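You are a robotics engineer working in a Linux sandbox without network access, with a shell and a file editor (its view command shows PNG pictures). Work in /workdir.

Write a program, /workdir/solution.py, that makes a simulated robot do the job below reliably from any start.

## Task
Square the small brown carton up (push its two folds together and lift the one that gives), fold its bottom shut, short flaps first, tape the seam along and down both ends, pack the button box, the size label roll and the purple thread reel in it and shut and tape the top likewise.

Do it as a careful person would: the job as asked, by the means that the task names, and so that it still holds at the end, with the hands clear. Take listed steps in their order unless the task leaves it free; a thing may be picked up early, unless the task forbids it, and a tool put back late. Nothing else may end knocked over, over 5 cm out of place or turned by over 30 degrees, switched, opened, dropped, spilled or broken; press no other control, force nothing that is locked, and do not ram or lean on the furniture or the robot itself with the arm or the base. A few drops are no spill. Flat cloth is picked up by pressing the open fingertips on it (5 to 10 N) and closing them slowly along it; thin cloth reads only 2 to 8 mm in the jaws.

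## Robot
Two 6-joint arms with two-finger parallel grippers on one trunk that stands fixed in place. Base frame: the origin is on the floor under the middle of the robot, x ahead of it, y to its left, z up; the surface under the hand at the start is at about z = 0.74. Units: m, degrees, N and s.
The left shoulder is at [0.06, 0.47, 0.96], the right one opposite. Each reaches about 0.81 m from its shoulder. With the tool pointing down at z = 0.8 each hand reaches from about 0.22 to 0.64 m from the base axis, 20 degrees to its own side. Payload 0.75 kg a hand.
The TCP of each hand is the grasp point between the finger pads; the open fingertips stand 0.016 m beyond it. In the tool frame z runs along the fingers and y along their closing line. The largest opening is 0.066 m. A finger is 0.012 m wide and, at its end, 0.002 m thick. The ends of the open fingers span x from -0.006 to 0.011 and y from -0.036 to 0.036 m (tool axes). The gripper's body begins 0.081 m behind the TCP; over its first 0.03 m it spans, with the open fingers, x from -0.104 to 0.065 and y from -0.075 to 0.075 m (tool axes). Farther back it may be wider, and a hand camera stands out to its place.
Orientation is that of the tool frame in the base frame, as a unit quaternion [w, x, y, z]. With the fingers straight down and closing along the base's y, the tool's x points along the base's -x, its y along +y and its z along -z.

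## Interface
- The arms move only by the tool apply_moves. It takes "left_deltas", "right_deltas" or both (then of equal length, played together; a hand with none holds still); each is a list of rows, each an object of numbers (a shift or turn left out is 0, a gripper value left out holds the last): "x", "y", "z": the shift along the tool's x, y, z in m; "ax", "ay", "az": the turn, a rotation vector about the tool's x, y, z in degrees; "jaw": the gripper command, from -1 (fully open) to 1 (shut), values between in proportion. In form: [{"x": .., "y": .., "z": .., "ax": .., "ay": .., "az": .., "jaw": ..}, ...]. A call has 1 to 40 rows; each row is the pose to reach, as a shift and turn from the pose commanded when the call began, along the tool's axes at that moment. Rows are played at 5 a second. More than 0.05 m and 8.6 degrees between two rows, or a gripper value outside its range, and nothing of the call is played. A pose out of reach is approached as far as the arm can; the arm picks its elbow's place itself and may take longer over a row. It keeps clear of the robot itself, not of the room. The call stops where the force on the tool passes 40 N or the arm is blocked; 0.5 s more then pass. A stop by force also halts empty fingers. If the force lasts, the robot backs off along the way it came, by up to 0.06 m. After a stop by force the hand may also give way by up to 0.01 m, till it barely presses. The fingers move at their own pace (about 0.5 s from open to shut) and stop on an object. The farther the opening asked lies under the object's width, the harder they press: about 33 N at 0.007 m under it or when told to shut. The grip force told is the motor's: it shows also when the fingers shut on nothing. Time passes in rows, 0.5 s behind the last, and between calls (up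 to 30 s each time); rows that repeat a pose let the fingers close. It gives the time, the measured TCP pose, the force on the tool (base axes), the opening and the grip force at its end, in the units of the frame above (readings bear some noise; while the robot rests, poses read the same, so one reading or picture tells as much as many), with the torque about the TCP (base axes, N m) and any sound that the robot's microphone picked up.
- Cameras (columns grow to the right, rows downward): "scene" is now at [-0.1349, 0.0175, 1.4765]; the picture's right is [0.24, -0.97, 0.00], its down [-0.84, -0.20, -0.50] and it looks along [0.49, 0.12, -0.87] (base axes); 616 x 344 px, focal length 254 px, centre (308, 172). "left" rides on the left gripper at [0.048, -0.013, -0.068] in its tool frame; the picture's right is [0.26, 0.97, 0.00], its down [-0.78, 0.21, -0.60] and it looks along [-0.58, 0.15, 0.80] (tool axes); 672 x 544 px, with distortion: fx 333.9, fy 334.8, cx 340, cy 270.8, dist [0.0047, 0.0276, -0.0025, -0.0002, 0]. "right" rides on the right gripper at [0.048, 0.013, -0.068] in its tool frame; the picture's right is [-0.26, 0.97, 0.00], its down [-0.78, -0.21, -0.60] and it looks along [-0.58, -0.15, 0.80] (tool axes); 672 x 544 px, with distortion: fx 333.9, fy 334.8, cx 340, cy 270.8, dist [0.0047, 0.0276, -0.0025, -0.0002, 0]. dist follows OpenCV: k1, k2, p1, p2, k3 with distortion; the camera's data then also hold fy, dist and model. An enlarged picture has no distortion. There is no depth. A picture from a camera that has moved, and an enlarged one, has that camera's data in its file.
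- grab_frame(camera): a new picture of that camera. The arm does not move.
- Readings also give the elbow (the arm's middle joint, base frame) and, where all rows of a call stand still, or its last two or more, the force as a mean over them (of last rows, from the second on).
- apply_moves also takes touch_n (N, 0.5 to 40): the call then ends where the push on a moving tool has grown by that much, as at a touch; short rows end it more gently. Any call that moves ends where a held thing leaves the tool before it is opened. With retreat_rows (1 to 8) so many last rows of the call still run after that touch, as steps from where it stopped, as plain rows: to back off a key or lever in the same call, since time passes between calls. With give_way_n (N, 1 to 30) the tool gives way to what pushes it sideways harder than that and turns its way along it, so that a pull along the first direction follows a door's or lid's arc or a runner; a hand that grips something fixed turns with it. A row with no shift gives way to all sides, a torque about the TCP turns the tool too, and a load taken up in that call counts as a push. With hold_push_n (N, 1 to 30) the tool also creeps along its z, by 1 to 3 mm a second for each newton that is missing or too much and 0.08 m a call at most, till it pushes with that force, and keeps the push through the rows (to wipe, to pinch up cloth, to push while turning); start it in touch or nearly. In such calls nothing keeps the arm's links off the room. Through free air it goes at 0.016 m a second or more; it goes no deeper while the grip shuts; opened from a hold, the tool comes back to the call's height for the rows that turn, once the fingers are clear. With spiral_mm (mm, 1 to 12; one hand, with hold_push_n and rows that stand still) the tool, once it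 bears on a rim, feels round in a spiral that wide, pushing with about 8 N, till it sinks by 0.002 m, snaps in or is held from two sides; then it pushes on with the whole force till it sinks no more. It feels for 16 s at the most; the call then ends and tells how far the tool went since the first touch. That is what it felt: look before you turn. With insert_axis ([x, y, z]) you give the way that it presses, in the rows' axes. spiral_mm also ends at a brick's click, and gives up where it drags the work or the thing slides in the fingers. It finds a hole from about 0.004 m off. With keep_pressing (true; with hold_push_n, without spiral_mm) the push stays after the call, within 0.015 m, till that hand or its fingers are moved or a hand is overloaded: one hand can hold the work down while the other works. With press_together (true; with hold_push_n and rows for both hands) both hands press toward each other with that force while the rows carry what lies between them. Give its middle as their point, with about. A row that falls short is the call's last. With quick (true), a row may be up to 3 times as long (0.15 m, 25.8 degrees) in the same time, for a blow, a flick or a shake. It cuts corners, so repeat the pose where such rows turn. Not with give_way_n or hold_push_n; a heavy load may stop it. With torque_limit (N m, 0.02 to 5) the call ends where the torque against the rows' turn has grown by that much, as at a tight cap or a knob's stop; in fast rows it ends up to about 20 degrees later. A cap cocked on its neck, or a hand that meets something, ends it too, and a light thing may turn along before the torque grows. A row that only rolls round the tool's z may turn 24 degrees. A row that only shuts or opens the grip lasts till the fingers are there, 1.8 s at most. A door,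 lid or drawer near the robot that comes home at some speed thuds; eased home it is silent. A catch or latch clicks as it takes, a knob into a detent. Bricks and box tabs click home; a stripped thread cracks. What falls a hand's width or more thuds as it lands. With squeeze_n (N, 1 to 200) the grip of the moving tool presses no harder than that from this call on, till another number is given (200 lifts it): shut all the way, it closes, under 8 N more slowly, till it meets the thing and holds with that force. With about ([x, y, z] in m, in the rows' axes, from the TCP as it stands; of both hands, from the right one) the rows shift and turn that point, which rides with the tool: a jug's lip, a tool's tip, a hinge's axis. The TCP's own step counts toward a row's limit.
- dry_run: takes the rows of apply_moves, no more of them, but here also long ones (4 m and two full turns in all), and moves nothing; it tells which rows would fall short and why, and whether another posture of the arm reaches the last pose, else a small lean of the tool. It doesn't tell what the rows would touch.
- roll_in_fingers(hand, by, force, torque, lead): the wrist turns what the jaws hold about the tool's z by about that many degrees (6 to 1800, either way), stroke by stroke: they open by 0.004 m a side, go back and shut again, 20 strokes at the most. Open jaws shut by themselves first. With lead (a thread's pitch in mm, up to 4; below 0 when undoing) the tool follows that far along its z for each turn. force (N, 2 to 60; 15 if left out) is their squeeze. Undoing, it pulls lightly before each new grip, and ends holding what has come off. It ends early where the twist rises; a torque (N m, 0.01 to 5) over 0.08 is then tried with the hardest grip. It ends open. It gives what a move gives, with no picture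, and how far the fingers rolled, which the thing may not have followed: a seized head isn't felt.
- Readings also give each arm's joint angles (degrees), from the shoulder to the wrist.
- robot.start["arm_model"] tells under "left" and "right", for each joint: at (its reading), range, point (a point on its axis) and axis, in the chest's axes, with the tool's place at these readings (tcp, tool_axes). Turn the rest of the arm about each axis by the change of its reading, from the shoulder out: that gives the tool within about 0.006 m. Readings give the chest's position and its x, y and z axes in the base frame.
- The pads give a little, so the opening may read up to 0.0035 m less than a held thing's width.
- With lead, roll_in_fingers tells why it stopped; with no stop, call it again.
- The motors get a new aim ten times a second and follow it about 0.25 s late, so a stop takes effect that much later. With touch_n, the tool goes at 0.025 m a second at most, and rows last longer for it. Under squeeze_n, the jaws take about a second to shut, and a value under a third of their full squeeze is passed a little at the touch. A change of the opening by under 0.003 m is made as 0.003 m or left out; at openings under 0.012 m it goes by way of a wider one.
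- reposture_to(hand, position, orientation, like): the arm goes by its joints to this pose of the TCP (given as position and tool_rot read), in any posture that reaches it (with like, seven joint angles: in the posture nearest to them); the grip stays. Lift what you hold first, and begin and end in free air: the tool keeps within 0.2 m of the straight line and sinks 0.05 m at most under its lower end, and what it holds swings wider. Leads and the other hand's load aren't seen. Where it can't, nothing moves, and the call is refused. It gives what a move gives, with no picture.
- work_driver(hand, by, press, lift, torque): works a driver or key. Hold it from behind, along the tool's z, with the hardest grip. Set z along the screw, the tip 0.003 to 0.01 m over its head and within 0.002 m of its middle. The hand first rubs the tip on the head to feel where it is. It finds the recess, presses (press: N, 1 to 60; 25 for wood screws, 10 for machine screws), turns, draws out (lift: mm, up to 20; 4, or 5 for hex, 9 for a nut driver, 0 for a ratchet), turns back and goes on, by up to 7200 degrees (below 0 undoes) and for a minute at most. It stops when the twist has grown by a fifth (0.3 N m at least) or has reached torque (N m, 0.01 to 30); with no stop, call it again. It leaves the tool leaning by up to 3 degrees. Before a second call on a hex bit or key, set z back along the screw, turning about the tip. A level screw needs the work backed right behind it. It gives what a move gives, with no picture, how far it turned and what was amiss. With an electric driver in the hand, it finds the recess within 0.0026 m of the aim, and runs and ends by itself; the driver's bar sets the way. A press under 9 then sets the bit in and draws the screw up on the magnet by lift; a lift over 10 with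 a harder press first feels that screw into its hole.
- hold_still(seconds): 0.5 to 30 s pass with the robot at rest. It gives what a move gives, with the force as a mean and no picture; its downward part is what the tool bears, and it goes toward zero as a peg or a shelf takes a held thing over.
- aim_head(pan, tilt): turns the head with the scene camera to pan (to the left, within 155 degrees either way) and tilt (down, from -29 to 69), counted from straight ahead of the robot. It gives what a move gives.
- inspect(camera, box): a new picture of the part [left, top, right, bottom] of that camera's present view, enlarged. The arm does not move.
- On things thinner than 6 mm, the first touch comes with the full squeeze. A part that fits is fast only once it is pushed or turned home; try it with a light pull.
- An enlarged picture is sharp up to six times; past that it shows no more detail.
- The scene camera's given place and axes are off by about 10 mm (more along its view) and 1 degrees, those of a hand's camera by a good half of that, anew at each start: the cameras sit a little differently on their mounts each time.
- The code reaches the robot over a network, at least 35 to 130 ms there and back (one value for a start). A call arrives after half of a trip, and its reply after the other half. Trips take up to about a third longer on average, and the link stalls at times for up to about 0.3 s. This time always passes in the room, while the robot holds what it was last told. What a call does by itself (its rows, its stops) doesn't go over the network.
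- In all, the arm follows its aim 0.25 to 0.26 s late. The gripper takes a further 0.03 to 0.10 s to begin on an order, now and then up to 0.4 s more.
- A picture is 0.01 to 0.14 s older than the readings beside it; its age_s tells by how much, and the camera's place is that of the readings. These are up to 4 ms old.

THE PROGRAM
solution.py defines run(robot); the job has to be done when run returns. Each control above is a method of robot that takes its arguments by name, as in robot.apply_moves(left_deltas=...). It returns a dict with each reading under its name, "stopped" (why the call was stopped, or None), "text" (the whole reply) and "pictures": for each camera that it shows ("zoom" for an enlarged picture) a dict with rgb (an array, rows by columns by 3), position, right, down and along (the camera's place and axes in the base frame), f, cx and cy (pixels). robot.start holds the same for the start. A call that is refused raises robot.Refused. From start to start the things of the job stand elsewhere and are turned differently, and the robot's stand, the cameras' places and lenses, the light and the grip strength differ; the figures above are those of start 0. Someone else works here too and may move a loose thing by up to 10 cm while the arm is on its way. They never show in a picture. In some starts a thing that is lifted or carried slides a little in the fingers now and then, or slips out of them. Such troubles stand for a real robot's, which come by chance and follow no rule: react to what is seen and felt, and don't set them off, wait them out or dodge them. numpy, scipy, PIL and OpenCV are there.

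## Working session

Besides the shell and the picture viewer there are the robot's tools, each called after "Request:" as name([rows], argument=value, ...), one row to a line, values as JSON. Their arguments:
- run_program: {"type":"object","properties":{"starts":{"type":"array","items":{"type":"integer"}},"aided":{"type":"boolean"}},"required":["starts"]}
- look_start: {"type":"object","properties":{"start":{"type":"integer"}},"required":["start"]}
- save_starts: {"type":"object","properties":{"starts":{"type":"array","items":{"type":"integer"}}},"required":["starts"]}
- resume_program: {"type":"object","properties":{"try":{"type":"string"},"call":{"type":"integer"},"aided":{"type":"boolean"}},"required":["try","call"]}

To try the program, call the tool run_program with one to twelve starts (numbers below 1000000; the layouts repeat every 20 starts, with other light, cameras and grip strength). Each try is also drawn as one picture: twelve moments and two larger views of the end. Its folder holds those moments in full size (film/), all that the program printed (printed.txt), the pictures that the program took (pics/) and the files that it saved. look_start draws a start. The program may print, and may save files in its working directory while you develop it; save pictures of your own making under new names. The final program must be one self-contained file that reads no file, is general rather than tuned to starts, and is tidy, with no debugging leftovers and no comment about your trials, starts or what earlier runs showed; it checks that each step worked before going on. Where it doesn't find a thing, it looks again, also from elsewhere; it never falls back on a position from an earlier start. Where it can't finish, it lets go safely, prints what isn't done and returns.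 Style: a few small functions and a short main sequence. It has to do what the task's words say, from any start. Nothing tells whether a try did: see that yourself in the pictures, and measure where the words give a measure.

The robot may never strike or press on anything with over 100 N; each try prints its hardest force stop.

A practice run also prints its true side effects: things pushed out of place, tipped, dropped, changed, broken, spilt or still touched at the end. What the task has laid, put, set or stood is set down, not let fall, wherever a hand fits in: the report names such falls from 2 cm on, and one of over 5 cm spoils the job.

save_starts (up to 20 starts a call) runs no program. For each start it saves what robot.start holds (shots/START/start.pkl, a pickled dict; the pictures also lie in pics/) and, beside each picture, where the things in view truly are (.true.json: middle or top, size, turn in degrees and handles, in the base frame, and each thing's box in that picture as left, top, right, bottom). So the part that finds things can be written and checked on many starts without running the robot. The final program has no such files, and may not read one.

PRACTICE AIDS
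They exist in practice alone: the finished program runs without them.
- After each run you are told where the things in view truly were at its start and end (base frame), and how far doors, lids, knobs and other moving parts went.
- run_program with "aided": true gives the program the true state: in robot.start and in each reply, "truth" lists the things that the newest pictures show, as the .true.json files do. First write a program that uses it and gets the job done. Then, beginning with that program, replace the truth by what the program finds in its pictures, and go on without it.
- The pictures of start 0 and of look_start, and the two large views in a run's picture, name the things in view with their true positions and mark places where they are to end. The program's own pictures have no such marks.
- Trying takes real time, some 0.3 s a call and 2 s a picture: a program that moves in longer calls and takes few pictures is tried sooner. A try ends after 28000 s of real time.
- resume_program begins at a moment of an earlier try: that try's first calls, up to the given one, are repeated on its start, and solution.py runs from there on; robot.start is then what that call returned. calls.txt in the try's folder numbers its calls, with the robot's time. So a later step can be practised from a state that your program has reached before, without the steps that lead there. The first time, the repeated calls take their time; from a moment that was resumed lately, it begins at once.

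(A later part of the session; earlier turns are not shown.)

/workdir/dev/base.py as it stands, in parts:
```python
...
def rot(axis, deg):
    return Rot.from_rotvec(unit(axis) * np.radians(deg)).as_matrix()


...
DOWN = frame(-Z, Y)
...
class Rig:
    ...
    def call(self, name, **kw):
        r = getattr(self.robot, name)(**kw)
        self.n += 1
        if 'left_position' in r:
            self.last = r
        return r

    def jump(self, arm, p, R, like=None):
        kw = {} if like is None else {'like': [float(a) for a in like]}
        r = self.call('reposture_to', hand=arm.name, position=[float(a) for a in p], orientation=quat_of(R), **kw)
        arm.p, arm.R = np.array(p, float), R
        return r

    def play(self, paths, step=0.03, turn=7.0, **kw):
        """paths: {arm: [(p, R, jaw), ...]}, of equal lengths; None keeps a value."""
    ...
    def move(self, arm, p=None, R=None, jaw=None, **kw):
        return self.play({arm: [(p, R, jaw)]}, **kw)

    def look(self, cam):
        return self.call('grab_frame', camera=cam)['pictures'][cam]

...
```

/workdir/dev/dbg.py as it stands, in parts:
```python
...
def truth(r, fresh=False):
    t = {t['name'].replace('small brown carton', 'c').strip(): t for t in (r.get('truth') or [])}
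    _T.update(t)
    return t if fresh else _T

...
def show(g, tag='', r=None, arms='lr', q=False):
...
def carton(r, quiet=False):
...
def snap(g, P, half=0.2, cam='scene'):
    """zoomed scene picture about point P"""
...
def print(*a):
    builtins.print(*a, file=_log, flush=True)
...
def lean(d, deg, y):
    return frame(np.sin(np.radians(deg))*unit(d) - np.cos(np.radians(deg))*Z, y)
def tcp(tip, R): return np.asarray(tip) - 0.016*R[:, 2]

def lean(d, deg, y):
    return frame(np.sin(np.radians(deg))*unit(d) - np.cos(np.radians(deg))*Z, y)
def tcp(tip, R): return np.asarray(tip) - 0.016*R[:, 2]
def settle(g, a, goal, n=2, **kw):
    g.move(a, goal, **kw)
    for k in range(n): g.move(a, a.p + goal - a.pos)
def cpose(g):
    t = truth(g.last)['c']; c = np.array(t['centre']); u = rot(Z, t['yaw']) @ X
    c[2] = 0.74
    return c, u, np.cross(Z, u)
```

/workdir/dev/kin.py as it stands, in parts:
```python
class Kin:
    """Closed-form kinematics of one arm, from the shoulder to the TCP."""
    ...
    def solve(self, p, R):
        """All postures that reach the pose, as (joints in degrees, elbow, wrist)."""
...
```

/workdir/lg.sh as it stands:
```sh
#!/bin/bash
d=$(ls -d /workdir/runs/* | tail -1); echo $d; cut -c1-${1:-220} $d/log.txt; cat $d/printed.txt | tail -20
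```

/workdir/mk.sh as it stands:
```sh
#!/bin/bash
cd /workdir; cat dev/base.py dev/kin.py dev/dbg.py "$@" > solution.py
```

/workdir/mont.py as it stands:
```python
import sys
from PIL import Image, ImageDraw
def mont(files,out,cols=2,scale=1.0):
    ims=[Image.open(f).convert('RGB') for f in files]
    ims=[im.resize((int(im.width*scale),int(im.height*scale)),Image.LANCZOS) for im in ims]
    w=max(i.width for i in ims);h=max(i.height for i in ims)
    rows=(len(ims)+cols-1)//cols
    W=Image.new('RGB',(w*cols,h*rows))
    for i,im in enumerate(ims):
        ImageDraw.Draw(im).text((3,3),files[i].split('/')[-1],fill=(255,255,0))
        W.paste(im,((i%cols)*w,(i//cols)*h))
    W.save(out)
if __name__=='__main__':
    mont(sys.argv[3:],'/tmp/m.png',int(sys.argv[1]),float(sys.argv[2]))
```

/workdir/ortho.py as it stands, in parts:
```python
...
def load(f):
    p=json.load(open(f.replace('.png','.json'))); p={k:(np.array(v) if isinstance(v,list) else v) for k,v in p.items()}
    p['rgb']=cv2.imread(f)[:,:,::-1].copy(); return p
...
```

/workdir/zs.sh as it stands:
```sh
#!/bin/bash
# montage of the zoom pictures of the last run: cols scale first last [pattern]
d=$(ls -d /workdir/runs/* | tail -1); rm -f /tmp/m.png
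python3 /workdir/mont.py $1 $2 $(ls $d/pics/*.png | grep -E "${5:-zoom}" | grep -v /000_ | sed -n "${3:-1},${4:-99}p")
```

View /tmp/m.png

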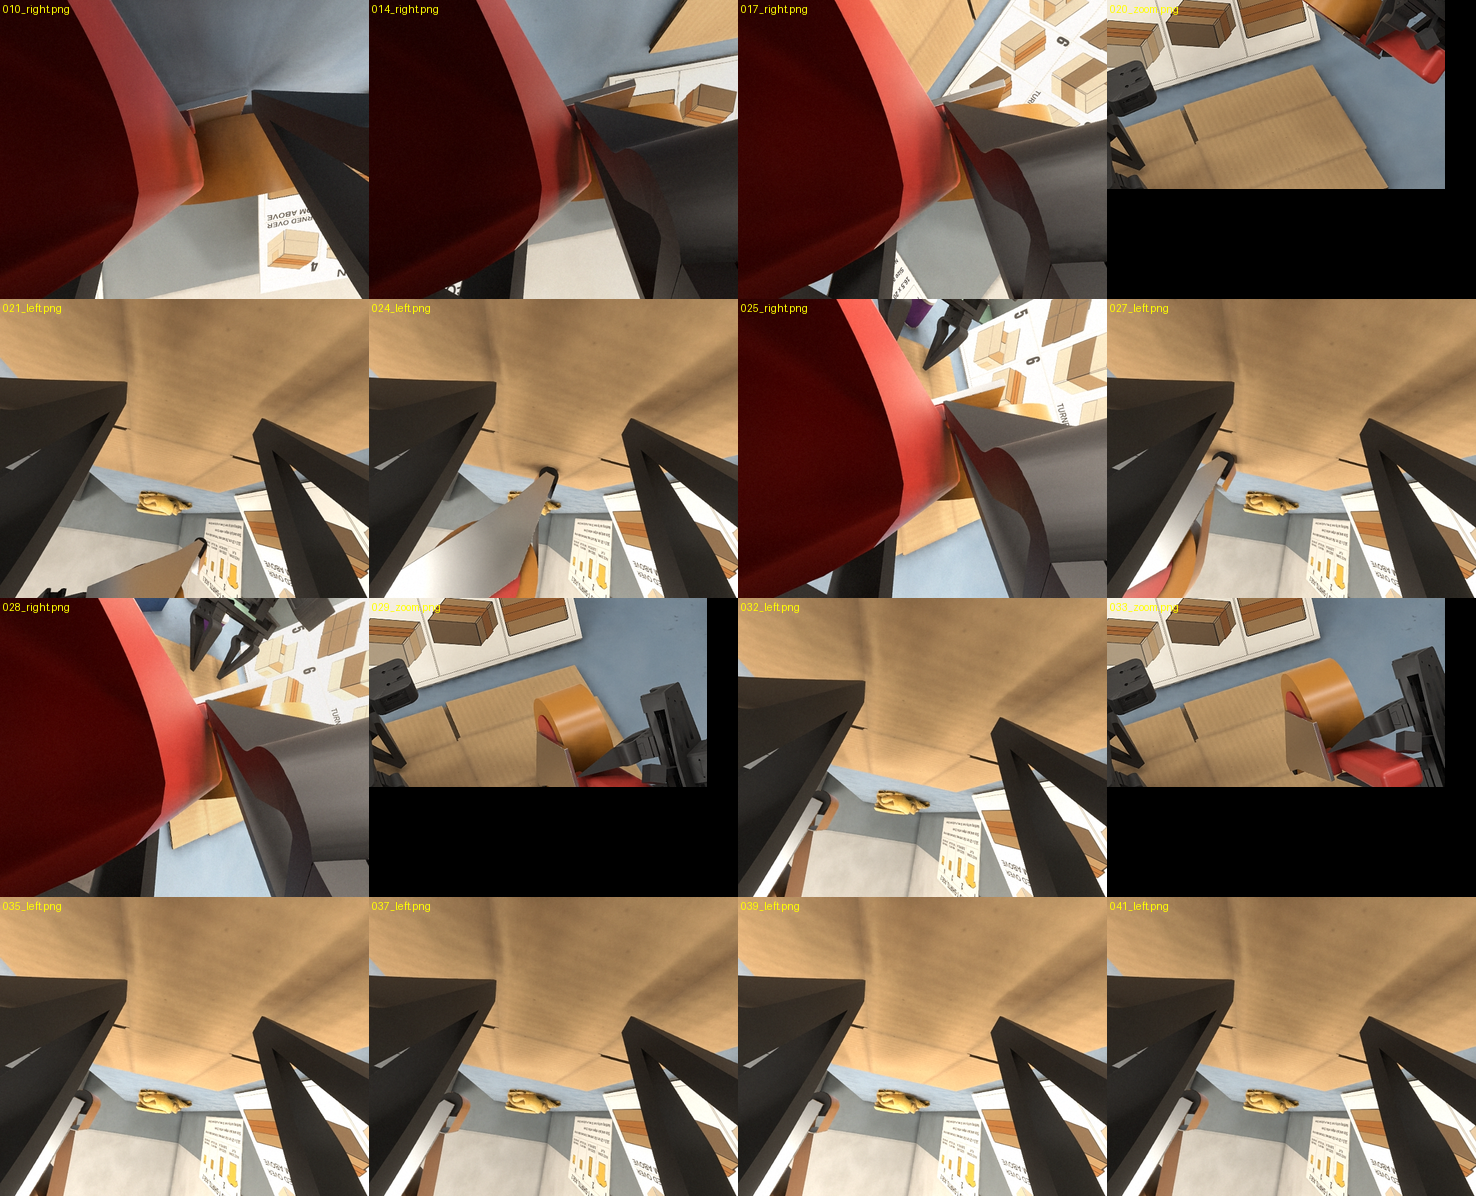

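```bash
cd /workdir
cat >> dev/dbg.py <<'EOF'
def go(g, arm, p, R, branch=None):
    K = Kin(1 if arm.name == 'left' else -1)
    sols = [s[0] for s in K.solve(p, R)]
    if not sols: print('NO IK', p); return g.jump(arm, p, R)
    q = max(sols, key=K.margin) if branch is None else sols[0 if branch > 0 else 1]
    return g.jump(arm, p, R, like=[q[0], q[1], 0, q[2], q[3], q[4], q[5]])
def gunlog(g):
    t = truth(g.last, True)
    for k, v in t.items():
        if 'tape' in k: print('     ', k, v.get('centre'), v.get('yaw'), v.get('tilt'), v.get('foot_top_z'), v.get('handles'))
EOF
cat > dev/e10.py <<'EOF'

def run(robot):
    g = Rig(robot)
    g.call('aim_head', pan=-25, tilt=45)
    c = np.array([0.477, -0.115, 0.74]); u = rot(Z, -90) @ X; v = np.cross(Z, u)
    G = rot(Z, 10); H = np.array([0.526, -0.456, 0.769]) + G @ [-0.0935, -0.018, 0]
    roller = H + G @ [0.2345, -0.031, 0]
    R0 = lean(G[:, 0], 45, G[:, 1]); p0 = H + G @ [0.048, 0, -0.006]
    RL = rot(v, -35) @ lean(v, 0, v); tl = tcp(c - 0.03*u + 0.009*Z, RL)
    g.jump(g.L, tl + 0.05*Z, RL); g.move(g.L, tl - 0.016*Z, step=0.01)
    g.jump(g.R, p0 + 0.1*Z, R0); g.move(g.R, p0 + 0.04*Z); settle(g, g.R, p0, step=0.01); show(g, 'at', q=True)
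    g.move(g.R, jaw=1)
    Tp, TR = G.T @ (g.R.pos - roller), G.T @ R0
    g.move(g.R, g.R.p + 0.2*Z, step=0.015)
    def pose(P, d, phi):
        a = -(np.cos(np.radians(phi))*d + np.sin(np.radians(phi))*Z)
        w = np.cross(-d, Z); Gm = np.column_stack([a, np.cross(w, a), w])
        return P + Gm @ Tp, Gm @ TR
    P = c + 0.13*u + 0.03*v + (0.0115 + 0.0125)*Z; d = -X
    go(g, g.R, *pose(P + 0.12*Z, d, 70), branch=1); show(g, 'turned', q=True, arms='r')
    for phi, dz, dx in ((90, -0.012, 0.06), (120, -0.012, 0.06), (20, -0.06, 0.06), (70, -0.02, -0.06)):
        g.move(g.R, *pose(P + 0.04*Z, d, phi), turn=5); show(g, 'over %d' % phi, arms='r')
        g.move(g.R, *pose(P + dz*Z, d, phi), step=0.004); show(g, 'down', arms='r'); g.call('hold_still', seconds=2)
        g.move(g.R, *pose(P + dz*Z + dx*d, d, phi), step=0.005); show(g, 'pulled', arms='r'); g.look('left'); gunlog(g)
        g.move(g.R, *pose(P + 0.04*Z + dx*d, d, phi), step=0.005); show(g, 'lifted', arms='r'); g.look('left'); gunlog(g)
EOF
./mk.sh dev/e10.py
```

```text
(no output)
```

Request:
run_program(starts=[6], aided=true)

```text
start 6: the program crashed; ended at 16 s after 11 calls; force stops 0; side effects: parcel gun is still touched; picture: runs/021_start6/film.png
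truly, at the start (base frame, m): small brown carton middle [0.477, -0.115, 0.742], turned -90.0 degrees; button box middle [0.369, 0.05, 0.756], turned -152.0 degrees; small brown carton inside top [0.435, -0.115, 0.808], turned -90.0 degrees; size label roll middle [0.498, 0.131, 0.755], turned 73.0 degrees; purple thread reel middle [0.507, 0.04, 0.769], turned -40.0 degrees; small brown carton left bottom flap middle [0.4, -0.085, 0.748], turned to 0.0 degrees (shut 90.0, open 0.0); small brown carton front bottom flap middle [0.396, -0.115, 0.742], turned to 0.0 degrees (shut 90.0, open 0.0); small brown carton back bottom flap middle [0.396, -0.245, 0.75], turned to 0.0 degrees (shut 90.0, open 0.0); green thumb knob middle [0.449, 0.21, 0.757], turned -90.0 degrees; small brown carton left wall middle [0.477, -0.085, 0.748], turned to 2.0 degrees (shut 90.0, open 0.0); blue thumb knob middle [0.501, 0.21, 0.757], turned -90.0 degrees; tension spring middle [0.449, 0.26, 0.757], turned -90.0 degrees; small brown carton back wall middle [0.477, -0.245, 0.75], turned to 178.0 degrees (shut 90.0, open 0.0); tension spring middle [0.501, 0.26, 0.757], turned -90.0 degrees; yellow thumb knob middle [0.553, 0.21, 0.757], turned -90.0 degrees; spring peg board middle [0.527, 0.235, 0.747], turned -90.0 degrees
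truly, at the end (base frame, m): small brown carton middle [0.477, -0.115, 0.742], turned -90.0 degrees; button box middle [0.369, 0.05, 0.756], turned -152.0 degrees; small brown carton inside top [0.435, -0.115, 0.808], turned -90.0 degrees; size label roll middle [0.498, 0.131, 0.755], turned 73.0 degrees; purple thread reel middle [0.507, 0.04, 0.769], turned -40.0 degrees; small brown carton left wall middle [0.477, -0.085, 0.748], turned to 2.0 degrees (shut 90.0, open 0.0); red tape gun middle [0.52, -0.448, 0.948], turned 16.0 degrees; small brown carton left bottom flap middle [0.4, -0.085, 0.748], turned to 0.0 degrees (shut 90.0, open 0.0); small brown carton left top flap middle [0.554, -0.085, 0.748], turned to 0.0 degrees (shut 90.0, open 0.0); small brown carton front bottom flap middle [0.396, -0.115, 0.742], turned to 0.0 degrees (shut 90.0, open 0.0); small brown carton back wall middle [0.477, -0.245, 0.75], turned to 178.0 degrees (shut 90.0, open 0.0); small brown carton back bottom flap middle [0.396, -0.245, 0.75], turned to 0.0 degrees (shut 90.0, open 0.0); small brown carton back top flap middle [0.558, -0.245, 0.75], turned to 0.0 degrees (shut 90.0, open 0.0); small brown carton right top flap middle [0.554, -0.275, 0.744], turned to -0.0 degrees (shut 90.0, open 0.0); carton leaflet middle [0.736, -0.16, 0.873], turned -90.0 degrees; green thumb knob middle [0.449, 0.21, 0.757], turned -90.0 degrees
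truly, parts that move: small brown carton left bottom flap turns from 90 (shut) to 0 (open) degrees: 0 at the start, 0 to 0 on the way, 0 at the end; small brown carton front bottom flap turns from 90 (shut) to 0 (open) degrees: 0 at the start, 0 to 0 on the way, 0 at the end; small brown carton back bottom flap turns from 90 (shut) to 0 (open) degrees: 0 at the start, 0 to 0 on the way, 0 at the end; small brown carton left wall turns from 90 (shut) to 0 (open) degrees: 2 at the start, 2 to 2 on the way, 2 at the end; small brown carton back wall turns from 90 (shut) to 0 (open) degrees: 178 at the start, 178 to 178 on the way, 178 at the end; small brown carton left top flap turns from 90 (shut) to 0 (open) degrees: 0 at the start, 0 to 0 on the way, 0 at the end; small brown carton front top flap turns from 90 (shut) to 0 (open) degrees: 0 at the start, 0 to 0 on the way, 0 at the end; small brown carton back top flap turns from 90 (shut) to 0 (open) degrees: 0 at the start, 0 to 0 on the way, 0 at the end
Traceback (most recent call last):
  File "solution.py", line 264, in run
    go(g, g.R, *pose(P + 0.12*Z, d, 70), branch=1); show(g, 'turned', q=True, arms='r')
    ~~^^^^^^^^^^^^^^^^^^^^^^^^^^^^^^^^^^^^^^^^^^^^
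  File "solution.py", line 240, in go
    return g.jump(arm, p, R, like=[q[0], q[1], 0, q[2], q[3], q[4], q[5]])
           ~~~~~~^^^^^^^^^^^^^^^^^^^^^^^^^^^^^^^^^^^^^^^^^^^^^^^^^^^^^^^^^
  File "solution.py", line 69, in jump
    r = self.call('reposture_to', hand=arm.name, position=[float(a) for a in p], orientation=quat_of(R), **kw)
  File "solution.py", line 61, in call
    r = getattr(self.robot, name)(**kw)
Refused: it found no way there; nothing moved
```

```bash
cd /workdir; ./lg.sh; ./zs.sh 4 0.55 1 16 'left|right|zoom'
```

```text
/workdir/runs/021_start6
STOP short
#8 at |L 472 -73 782 e 0 1 -1 F -4 3 3 w66 q 46 71 29 28 58 -54 |R 483 -481 759 e -9 4 -12 F -1 2 -8 w66 q -7 30 133 -28 -27 12
  File "<frozen runpy>", line 203, in _run_module_as_main
  File "<frozen runpy>", line 88, in _run_code
  File "solution.py", line 264, in run
    go(g, g.R, *pose(P + 0.12*Z, d, 70), branch=1); show(g, 'turned', q=True, arms='r')
    ~~^^^^^^^^^^^^^^^^^^^^^^^^^^^^^^^^^^^^^^^^^^^^
  File "solution.py", line 240, in go
    return g.jump(arm, p, R, like=[q[0], q[1], 0, q[2], q[3], q[4], q[5]])
           ~~~~~~^^^^^^^^^^^^^^^^^^^^^^^^^^^^^^^^^^^^^^^^^^^^^^^^^^^^^^^^^
  File "solution.py", line 69, in jump
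    r = self.call('reposture_to', hand=arm.name, position=[float(a) for a in p], orientation=quat_of(R), **kw)
  File "solution.py", line 61, in call
    r = getattr(self.robot, name)(**kw)
           ~~~~~~~~~~~~^^
Refused: it found no way there; nothing movedTraceback (most recent call last):
  File "/workdir/mont.py", line 14, in <module>
    mont(sys.argv[3:],'/tmp/m.png',int(sys.argv[1]),float(sys.argv[2]))
    ~~~~^^^^^^^^^^^^^^^^^^^^^^^^^^^^^^^^^^^^^^^^^^^^^^^^^^^^^^^^^^^^^^^
  File "/workdir/mont.py", line 6, in mont
    w=max(i.width for i in ims);h=max(i.height for i in ims)
ValueError: max() iterable argument is empty
```

View /tmp/m.png

```text
The path /tmp/m.png does not exist. Please provide a valid path.
```

```bash
cd /workdir; cat >> dev/kin.py <<'EOF'

    def pose(self, q):
        """TCP position and tool axes at the joint angles q."""
        q = np.radians(q)
        yaw, a1, a2 = -self.side * q[0], q[1] + self.KINK, q[1] + q[2]
        out_dir = np.array([np.cos(yaw), np.sin(yaw), 0])
        fore, side = np.sin(a2) * out_dir + np.cos(a2) * Z, np.cross(Z, out_dir)
        R = np.column_stack([np.cross(side, fore), side, fore]) @ Rot.from_euler('ZYZ', [-self.side * q[3], q[4], -self.side * q[5]]).as_matrix()
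        return self.shoulder + self.UPPER * (np.sin(a1) * out_dir + np.cos(a1) * Z) + self.FORE * fore + self.HAND * R[:, 2], R
EOF
cat >> dev/dbg.py <<'EOF'
def jgo(g, arm, p, R, branch=None):
    K = Kin(1 if arm.name == 'left' else -1)
    sols = [s[0] for s in K.solve(p, R)]
    q = max(sols, key=K.margin) if branch is None else sols[0 if branch > 0 else 1]
    q0 = arm.joints[[0, 1, 3, 4, 5, 6]]
    n = int(np.abs(q - q0).max() / 5) + 1
    return g.play({arm: [K.pose(q0 + (q - q0) * t) for t in np.arange(1, n + 1) / n]})
EOF
sed -i 's/    go(g, g.R/    jgo(g, g.R/' dev/e10.py; ./mk.sh dev/e10.py; python3 - <<'EOF'
exec(open('dev/base.py').read()+open('dev/kin.py').read())
K=Kin(-1); R=rot([1,2,3],20)@DOWN
for s in K.solve([.4,-.3,.9],R): print(K.pose(s[0])[0], np.abs(K.pose(s[0])[1]-R).max())
EOF
```

```text
[ 0.4 -0.3  0.9] 4.440892098500626e-16
[ 0.4 -0.3  0.9] 4.440892098500626e-16
```

Request:
run_program(starts=[6], aided=true)

```text
start 6: the program ran to its end; ended at 82 s after 39 calls; force stops 0; side effects: parcel gun is still touched; picture: runs/022_start6/film.png
truly, at the start (base frame, m): small brown carton middle [0.477, -0.115, 0.742], turned -90.0 degrees; button box middle [0.369, 0.05, 0.756], turned -152.0 degrees; small brown carton inside top [0.435, -0.115, 0.808], turned -90.0 degrees; size label roll middle [0.498, 0.131, 0.755], turned 73.0 degrees; purple thread reel middle [0.507, 0.04, 0.769], turned -40.0 degrees; small brown carton left bottom flap middle [0.4, -0.085, 0.748], turned to 0.0 degrees (shut 90.0, open 0.0); small brown carton front bottom flap middle [0.396, -0.115, 0.742], turned to 0.0 degrees (shut 90.0, open 0.0); small brown carton back bottom flap middle [0.396, -0.245, 0.75], turned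 to 0.0 degrees (shut 90.0, open 0.0); green thumb knob middle [0.449, 0.21, 0.757], turned -90.0 degrees; small brown carton left wall middle [0.477, -0.085, 0.748], turned to 2.0 degrees (shut 90.0, open 0.0); blue thumb knob middle [0.501, 0.21, 0.757], turned -90.0 degrees; tension spring middle [0.449, 0.26, 0.757], turned -90.0 degrees; small brown carton back wall middle [0.477, -0.245, 0.75], turned to 178.0 degrees (shut 90.0, open 0.0); tension spring middle [0.501, 0.26, 0.757], turned -90.0 degrees; yellow thumb knob middle [0.553, 0.21, 0.757], turned -90.0 degrees; spring peg board middle [0.527, 0.235, 0.747], turned -90.0 degrees
truly, at the end (base frame, m): button box middle [0.369, 0.05, 0.756], turned -152.0 degrees; small brown carton inside top [0.435, -0.115, 0.808], turned -90.0 degrees; size label roll middle [0.498, 0.131, 0.755], turned 73.0 degrees; purple thread reel middle [0.507, 0.04, 0.769], turned -40.0 degrees; small brown carton left wall middle [0.477, -0.085, 0.748], turned to 2.0 degrees (shut 90.0, open 0.0); red tape gun middle [0.551, -0.256, 0.942], turned -54.0 degrees; small brown carton left bottom flap middle [0.4, -0.085, 0.748], turned to 0.0 degrees (shut 90.0, open 0.0); small brown carton left top flap middle [0.554, -0.085, 0.748], turned to 0.0 degrees (shut 90.0, open 0.0); small brown carton front bottom flap middle [0.396, -0.115, 0.742], turned to -0.0 degrees (shut 90.0, open 0.0); small brown carton back wall middle [0.477, -0.245, 0.75], turned to 178.0 degrees (shut 90.0, open 0.0); small brown carton back bottom flap middle [0.396, -0.245, 0.75], turned to 0.0 degrees (shut 90.0, open 0.0); small brown carton back top flap middle [0.558, -0.245, 0.75], turned to 0.4 degrees (shut 90.0, open 0.0); carton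 leaflet middle [0.736, -0.16, 0.873], turned -90.0 degrees; green thumb knob middle [0.449, 0.21, 0.757], turned -90.0 degrees; blue thumb knob middle [0.501, 0.21, 0.757], turned -90.0 degrees; spring peg board middle [0.527, 0.235, 0.747], turned -90.0 degrees
truly, parts that move: small brown carton left bottom flap turns from 90 (shut) to 0 (open) degrees: 0 at the start, 0 to 0 on the way, 0 at the end; small brown carton front bottom flap turns from 90 (shut) to 0 (open) degrees: 0 at the start, 0 to 0 on the way, -0 at the end; small brown carton back bottom flap turns from 90 (shut) to 0 (open) degrees: 0 at the start, 0 to 0 on the way, 0 at the end; small brown carton left wall turns from 90 (shut) to 0 (open) degrees: 2 at the start, 2 to 2 on the way, 2 at the end; small brown carton back wall turns from 90 (shut) to 0 (open) degrees: 178 at the start, 178 to 178 on the way, 178 at the end; small brown carton left top flap turns from 90 (shut) to 0 (open) degrees: 0 at the start, 0 to 0 on the way, 0 at the end; small brown carton front top flap turns from 90 (shut) to 0 (open) degrees: 0 at the start, 0 to 0 on the way, 0 at the end; small brown carton back top flap turns from 90 (shut) to 0 (open) degrees: 0 at the start, 0 to 0.4 on the way, 0.4 at the end
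```

```bash
cd /workdir; ./lg.sh; ./zs.sh 4 0.55 1 16 'left|right|zoom'
```

```text
/workdir/runs/022_start6
STOP short
#8 at |L 472 -73 782 e 0 1 -1 F -4 3 3 w66 q 46 71 29 28 58 -54 |R 483 -481 759 e -9 4 -12 F -1 2 -8 w66 q -7 30 133 -28 -27 12
#11 turned |R 467 -239 1053 e -3 -4 -18 F -9 -2 -6 w22 r -1 2 0 q 14 4 98 46 58 79
#12 over 90 |R 531 -237 976 e -5 -2 -17 F -12 -2 -6 w22
#13 down |R 538 -232 957 e 2 4 16 F 2 0 20 w21
#15 pulled |R 478 -236 932 e 2 0 -8 F 10 3 2 w21
      red tape gun [0.494, -0.261, 0.892] -89.0 62 [0.742, 1.042] [[0.475, -0.218, 0.975]]
#17 lifted |R 471 -238 966 e -5 -2 -27 F 2 0 -10 w21 r -1 3 0
      red tape gun [0.487, -0.264, 0.925] -92.0 61 [0.775, 1.076] [[0.471, -0.219, 1.008]]
STOP short
#19 over 120 |R 588 -235 944 e 0 0 0 F -10 -2 -3 w21
    right hand out of reach, approached as far as the arm can: row 5 (row 5: the arm is stretched; short by 0.012 m and 2.0 degrees)
STOP short
#20 down |R 587 -235 931 e 0 0 0 F 14 2 -7 w21
    right hand out of reach, approached as far as the arm can: row 1 (row 1: the arm is stretched; short by 0.003 m and 0.0 degrees)
#22 pulled |R 566 -237 900 e 0 -1 -1 F 24 4 -5 w21
      red tape gun [0.564, -0.26, 0.855] -133.0 66 [0.694, 1.017] [[0.589, -0.217, 0.936]]
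#24 lifted |R 565 -237 945 e -1 -1 -8 F 2 0 -11 w21
      red tape gun [0.562, -0.26, 0.901] -134.0 67 [0.74, 1.062] [[0.588, -0.217, 0.982]]
#26 over 20 |R 343 -238 906 e 3 -2 11 F 3 0 3 w21
#27 down |R 348 -233 814 e 8 3 18 F -1 0 8 w23 r 0 -4 0
STOP short
#29 pulled |R 335 -234 813 e 0 0 0 F 5 1 3 w23
    right hand out of reach, approached as far as the arm can: row 5 (row 5: the arm would meet the robot's body; short by 0.007 m and 0.0 degrees)
      red tape gun [0.365, -0.257, 0.824] -33.0 76 [0.743, 0.905] [[0.283, -0.209, 0.816]]
STOP short
#31 lifted |R 284 -241 878 e 0 0 0 F 2 1 -16 w21
    right hand out of reach, approached as far as the arm can: row 19 (row 19: joint 4 at its end (1 is at the shoulder); short by 0.006 m and 0.0 degrees)
      red tape gun [0.315, -0.267, 0.879] -34.0 75 [0.768, 0.989] [[0.235, -0.218, 0.89]]
#33 over 70 |R 461 -235 991 e -9 1 0 F -9 -1 -6 w21
#34 down |R 466 -233 938 e -4 2 7 F 0 1 2 w21
#36 pulled |R 524 -233 936 e -6 3 5 F -11 -2 1 w21
      red tape gun [0.553, -0.255, 0.904] -50.0 67 [0.74, 1.068] [[0.505, -0.218, 0.977]]
#38 lifted |R 522 -234 975 e -7 2 -16 F 1 0 -10 w21
      red tape gun [0.551, -0.256, 0.942] -54.0 67 [0.778, 1.105] [[0.506, -0.218, 1.016]]
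```

View /tmp/m.png

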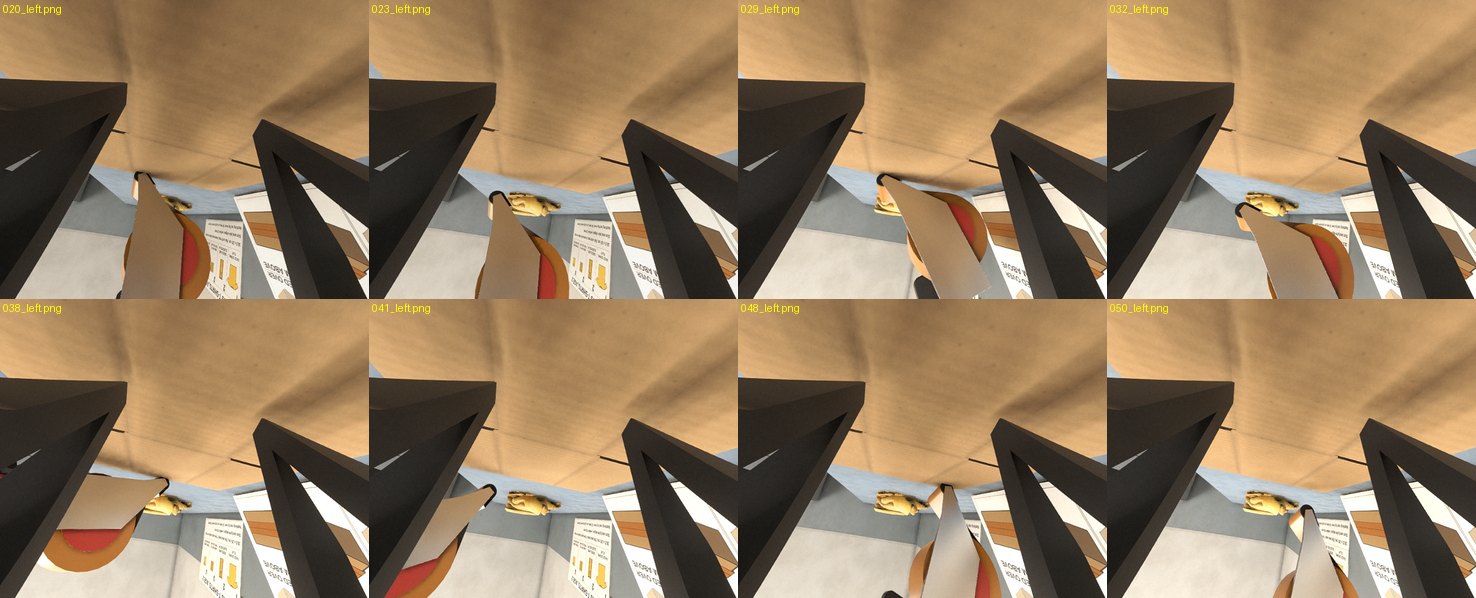

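```bash
cd /workdir
python3 - <<'EOF'
import json,glob,numpy as np
for s in range(20):
    T={}
    for f in glob.glob('shots/%d/pics/*.true.json'%s):
        d=json.load(open(f))
        for t in (d if isinstance(d,list) else d.get('things',d)): T[t['name']]=t
    g=lambda n:('%4d %4d'%tuple(np.array(T[n]['centre'][:2])*1000) if n in T else '   -    -')
    y=lambda n:('%4d'%T[n]['yaw'] if n in T else '   -')
    print('%2d'%s,'C',g('small brown carton'),y('small brown carton'),'|K',g('green thumb knob'),'|Lf',g('carton leaflet'),y('carton leaflet'),'|B',g('button box'),y('button box'),'|La',g('size label roll'),'|Re',g('purple thread reel'),'|G',g('red tape gun'),y('red tape gun'))
EOF
```

```text
 0 C  434 -113 -102 |K  399  260 |Lf    -    -    - |B  364  104   82 |La  465   52 |Re  444  179 |G  489 -436   -6
 1 C  378 -118  -87 |K  349  210 |Lf  610 -165  -89 |B  283   24   83 |La  378   90 |Re  532  101 |G    -    -    -
 2 C  354  -58  -89 |K  349  310 |Lf  641  -63  -90 |B  325  137  -84 |La  445   86 |Re  485  166 |G    -    -    -
 3 C  347 -129 -100 |K  349  210 |Lf    -    -    - |B  437  130   27 |La  311   56 |Re  454   20 |G    -    -    -
 4 C  355 -106  -96 |K  349  210 |Lf    -    -    - |B  285   63  -98 |La  390   70 |Re  518   94 |G    -    -    -
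 5 C  392 -161  -92 |K  349  210 |Lf  636 -160  -90 |B  299   -1  -90 |La  407   67 |Re  492   35 |G    -    -    -
 6 C  477 -115  -90 |K  449  210 |Lf    -    -    - |B  369   50 -152 |La  498  131 |Re  507   40 |G    -    -    -
 7 C  427   35  -90 |K  399  360 |Lf    -    -    - |B  323  178  143 |La  447  230 |Re  593  256 |G    -    -    -
 8 C  353 -155  -84 |K  349  210 |Lf    -    -    - |B  515  116   68 |La  369   71 |Re  497   21 |G    -    -    -
 9 C  392   -7  -91 |K  399  310 |Lf    -    -    - |B  338  154 -165 |La  476  189 |Re  550  195 |G    -    -    -
10 C  377 -115  -90 |K  349  210 |Lf    -    -    - |B  303  113  119 |La  464   99 |Re  543   99 |G    -    -    -
11 C  477  -15  -90 |K  449  310 |Lf    -    -    - |B  450  182 -127 |La  542  146 |Re  683  195 |G    -    -    -
12 C  387 -248  -98 |K  399  110 |Lf    -    -    - |B  328   20 -165 |La  367  -63 |Re  520  -57 |G  462 -558    5
13 C  361 -241  -73 |K  349  110 |Lf    -    -    - |B  572    3  -18 |La  294  -40 |Re  391  -43 |G    -    -    -
14 C  404 -177 -103 |K  399  160 |Lf    -    -    - |B  343   44  -17 |La  458   54 |Re  453  -20 |G    -    -    -
15 C  343 -106 -102 |K  349  260 |Lf    -    -    - |B  306   78   87 |La  432   63 |Re  486  164 |G    -    -    -
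16 C  361 -126  -87 |K  349  210 |Lf    -    -    - |B  302  139 -161 |La  324   35 |Re  397   42 |G    -    -    -
17 C  471  -98 -100 |K  399  210 |Lf    -    -    - |B  361   68  -80 |La  539   69 |Re  444   61 |G    -    -    -
18 C  418  -84  -91 |K  399  260 |Lf    -    -    - |B  326  103  -91 |La  444   68 |Re  444  143 |G  456 -430   15
19 C  477  -15  -90 |K  449  310 |Lf    -    -    - |B  383  146   47 |La  491  146 |Re  589  133 |G    -    -    -
```

```bash
cd /workdir; ls runs/019_start6/film; python3 -c "
from PIL import Image
print(Image.open('runs/019_start6/film.png').size)"
```

```text
00_0s.png
01_6s.png
02_11s.png
03_17s.png
04_18s.png
05_25s.png
06_30s.png
07_37s.png
08_46s.png
09_54s.png
10_64s.png
11_64s.png
(1280, 1000)
```

View /workdir/runs/019_start6/film.png

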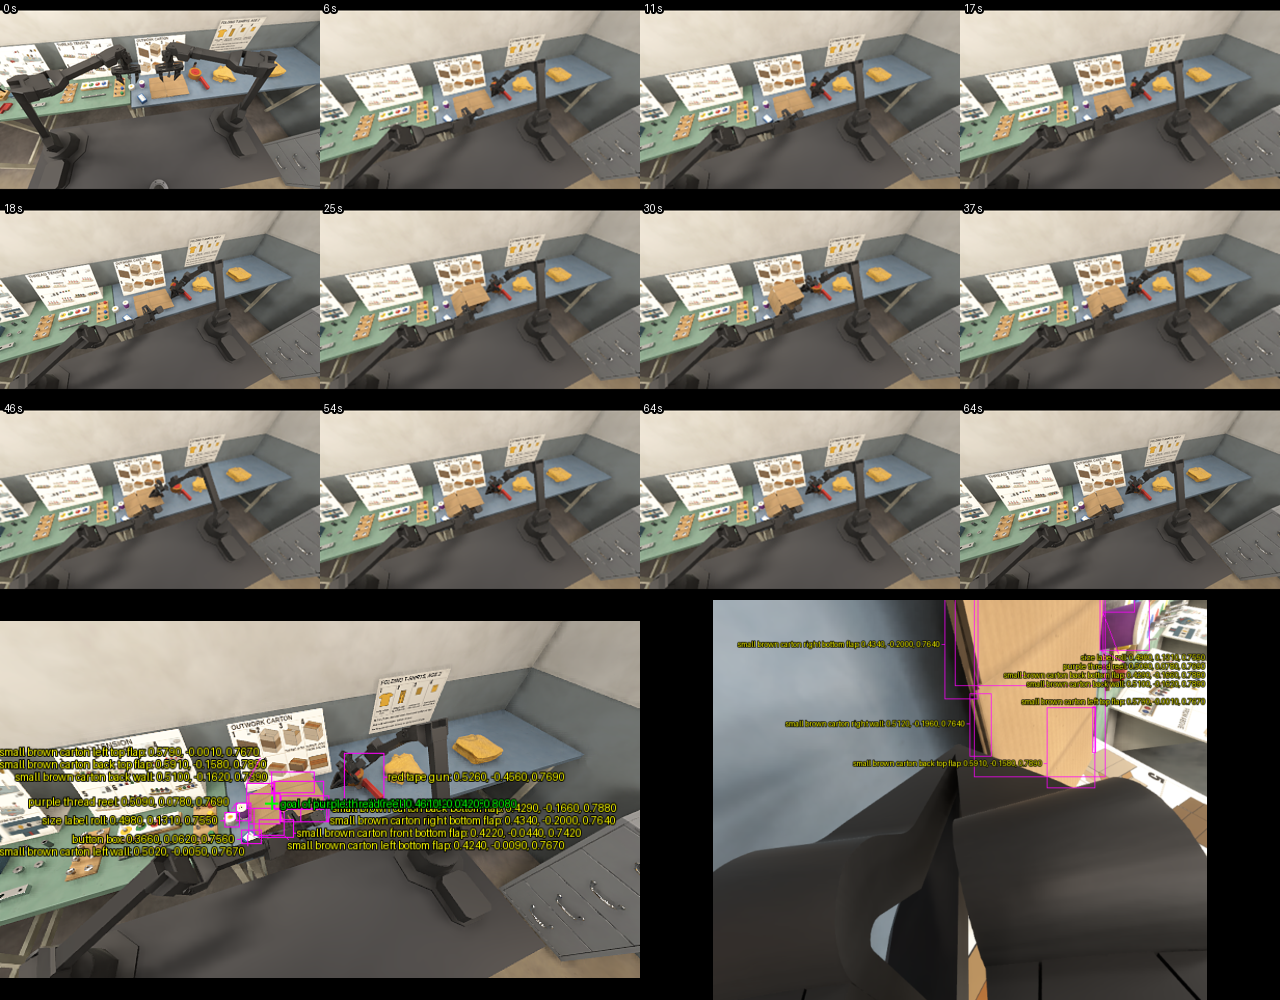

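```bash
cd /workdir
cat > dev/e11.py <<'EOF'

def run(robot):
    g = Rig(robot)
    g.call('aim_head', pan=-20, tilt=50)
    c = np.array([0.477, -0.115, 0.74]); u = rot(Z, -90) @ X; v = np.cross(Z, u)
    RL = rot(v, -20) @ lean(v, 38, v); RR = lean(-u, 33, -u)
    tl = tcp(c + 0.010*u - 0.114*v, RL); tr = tcp(c + 0.237*u - 0.02*v, RR)
    g.jump(g.R, tr + 0.1*Z, RR); g.jump(g.L, tl + 0.1*Z, RL)
    g.play({g.L: [(tl + 0.03*Z - 0.020*v, RL, 1)], g.R: [(tr + 0.025*Z, RR, 1)]})
    for a in (g.L, g.R):
        r = g.move(a, a.p - 0.04*Z, step=0.003, touch_n=12)
    z0 = g.L.pos[2]
    goal = np.array([*(tl - 0.012*v)[:2], z0 + 0.010])
    settle(g, g.L, goal)
    g.move(g.L, g.L.p + 0.020*v - 0.006*Z, step=0.003)
    g.move(g.L, g.L.p + 0.004*v - 0.016*Z, step=0.003); show(g, 'pinned', arms='l')
    snap(g, c, 0.25)
    c, u, v = cpose(g)
    g.move(g.R, g.R.p - 0.025*u + 0.001*Z, step=0.004); show(g, 'in'); t = carton(g.last)
    c, u, v = cpose(g)
    hinge = c + 0.095*u - 0.02*v
    z0 = g.R.p[2] - tr[2]
    def at(a):
        R = lean(-u, np.interp(a, [15, 60], [33, 60]), -u)
        r = np.interp(a, [0, 60], [0.114, 0.108])
        return tcp(hinge + r*(np.cos(np.radians(a))*u + np.sin(np.radians(a))*Z) + z0*Z, R), R
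    for a0, a1 in ((0, 30), (30, 55), (55, 40), (40, 25), (25, 10)):
        g.play({g.R: [at(a) for a in np.linspace(a0, a1, 2 + abs(a1 - a0)//3)]}); show(g, 'arc %d' % a1, arms='r'); carton(g.last)
    g.move(g.R, g.R.p + 0.04*u, step=0.01); carton(g.last)
    g.move(g.L, g.L.pos + 0.005*Z - 0.03*v, step=0.01); carton(g.last)
    g.move(g.L, g.L.p + 0.1*Z); carton(g.last)
    c, u, v = cpose(g); th = truth(g.last)['c left wall']['now']
    RL = lean(u, 25, -u); tl = tcp(c - 0.105*u - 0.02*v, RL)
    print(RL[:, 0])
    jgo(g, g.L, tl + 0.1*Z, RL); g.move(g.L, tl + 0.025*Z); g.move(g.L, tl - 0.02*Z, step=0.003, touch_n=12)
    g.move(g.L, g.L.p - 0.008*Z); show(g, 'stop', q=True)
    RR = lean(-u, 0, -u); hinge = c + 0.085*u + 0.0035*Z - 0.02*v
    def at(a, r):
        return tcp(hinge + r*(np.cos(np.radians(a))*u + np.sin(np.radians(a))*Z) - 0.02*Z + 0.010*u, RR), RR
    g.move(g.R, *at(th, 0.16)); show(g, 'beside'); snap(g, c + 0.06*u + 0.05*Z, 0.25)
    g.move(g.R, *at(th, 0.125), step=0.005); show(g, 'on'); carton(g.last)
    for a0, a1, r0, r1 in ((th, 45, .125, .12), (45, 70, .12, .115), (70, 75, .115, .112)):
        g.play({g.R: [at(a, r) for a, r in zip(np.linspace(a0, a1, 10), np.linspace(r0, r1, 10))]}); show(g, 'arc %d' % a1)
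        snap(g, c + 0.06*u + 0.05*Z, 0.25)
    g.move(g.L, g.L.pos + 0.012*Z, step=0.005); carton(g.last)
    g.move(g.L, g.L.p + 0.1*Z - 0.06*u); g.move(g.L, g.L.p + 0.1*Z - 0.06*u); carton(g.last)
    for a0, a1 in ((75, 90), (90, 105), (105, 120), (120, 130), (130, 110), (110, 95)):
        g.play({g.R: [at(a, .114) for a in np.linspace(a0, a1, 8)]}); show(g, 'arc %d' % a1, arms='r')
        snap(g, c + 0.06*u + 0.05*Z, 0.25)
    g.move(g.R, g.R.p + 0.04*Z + 0.02*u, step=0.005); snap(g, c + 0.06*u + 0.05*Z, 0.25)
    g.call('hold_still', seconds=20); carton(g.last)
EOF
./mk.sh dev/e11.py
```

```text
(no output)
```

Request:
run_program(starts=[6], aided=true)

```text
start 6: the program ran to its end; ended at 99 s after 53 calls; force stops 0; side effects: none; picture: runs/023_start6/film.png
truly, at the start (base frame, m): small brown carton middle [0.477, -0.115, 0.742], turned -90.0 degrees; button box middle [0.369, 0.05, 0.756], turned -152.0 degrees; small brown carton inside top [0.435, -0.115, 0.808], turned -90.0 degrees; size label roll middle [0.498, 0.131, 0.755], turned 73.0 degrees; purple thread reel middle [0.507, 0.04, 0.769], turned -40.0 degrees; small brown carton left bottom flap middle [0.4, -0.085, 0.748], turned to 0.0 degrees (shut 90.0, open 0.0); small brown carton front bottom flap middle [0.396, -0.115, 0.742], turned to 0.0 degrees (shut 90.0, open 0.0); small brown carton back bottom flap middle [0.396, -0.245, 0.75], turned to 0.0 degrees (shut 90.0, open 0.0); green thumb knob middle [0.449, 0.21, 0.757], turned -90.0 degrees; small brown carton left wall middle [0.477, -0.085, 0.748], turned to 2.0 degrees (shut 90.0, open 0.0); blue thumb knob middle [0.501, 0.21, 0.757], turned -90.0 degrees; tension spring middle [0.449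, 0.26, 0.757], turned -90.0 degrees; small brown carton back wall middle [0.477, -0.245, 0.75], turned to 178.0 degrees (shut 90.0, open 0.0); tension spring middle [0.501, 0.26, 0.757], turned -90.0 degrees; yellow thumb knob middle [0.553, 0.21, 0.757], turned -90.0 degrees; spring peg board middle [0.527, 0.235, 0.747], turned -90.0 degrees
truly, at the end (base frame, m): small brown carton middle [0.464, -0.025, 0.776], turned -87.0 degrees; button box middle [0.369, 0.05, 0.756], turned -152.0 degrees; small brown carton inside top [0.423, -0.052, 0.838], turned -87.0 degrees; size label roll middle [0.498, 0.131, 0.755], turned 73.0 degrees; purple thread reel middle [0.505, 0.062, 0.769], turned -40.0 degrees; small brown carton back wall middle [0.472, -0.156, 0.787], turned to 155.7 degrees (shut 90.0, open 0.0); small brown carton back bottom flap middle [0.39, -0.161, 0.787], turned to 0.0 degrees (shut 90.0, open 0.0); small brown carton back top flap middle [0.553, -0.151, 0.787], turned to 0.0 degrees (shut 90.0, open 0.0); small brown carton right bottom flap middle [0.396, -0.184, 0.746], turned to 0.8 degrees (shut 90.0, open 0.0); small brown carton left wall middle [0.462, -0.002, 0.817], turned to 24.3 degrees (shut 90.0, open 0.0); small brown carton left bottom flap middle [0.385, -0.007, 0.817], turned to 0.2 degrees (shut 90.0, open 0.0); small brown carton left top flap middle [0.54, 0.003, 0.817], turned to 0.0 degrees (shut 90.0, open 0.0); green thumb knob middle [0.449, 0.21, 0.757], turned -90.0 degrees; small brown carton front bottom flap middle [0.383, -0.03, 0.776], turned to 0.1 degrees (shut 90.0, open 0.0); small brown carton front top flap middle [0.545, -0.02, 0.776], turned to 0.2 degrees (shut 90.0, open 0.0); blue thumb knob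 middle [0.501, 0.21, 0.757], turned -90.0 degrees
truly, parts that move: small brown carton left bottom flap turns from 90 (shut) to 0 (open) degrees: 0 at the start, 0 to 0.2 on the way, 0.2 at the end; small brown carton front bottom flap turns from 90 (shut) to 0 (open) degrees: 0 at the start, -0.1 to 0.9 on the way, 0.1 at the end; small brown carton back bottom flap turns from 90 (shut) to 0 (open) degrees: 0 at the start, 0 to 0 on the way, 0 at the end; small brown carton left wall turns from 90 (shut) to 0 (open) degrees: 2 at the start, 2 to 65.2 on the way, 24.3 at the end; small brown carton back wall turns from 90 (shut) to 0 (open) degrees: 178 at the start, 114.8 to 178 on the way, 155.7 at the end; small brown carton back top flap turns from 90 (shut) to 0 (open) degrees: 0 at the start, 0 to 0 on the way, 0 at the end; small brown carton front top flap turns from 90 (shut) to 0 (open) degrees: 0 at the start, 0 to 0.2 on the way, 0.2 at the end; small brown carton left top flap turns from 90 (shut) to 0 (open) degrees: 0 at the start, 0 to 0 on the way, 0 at the end
```

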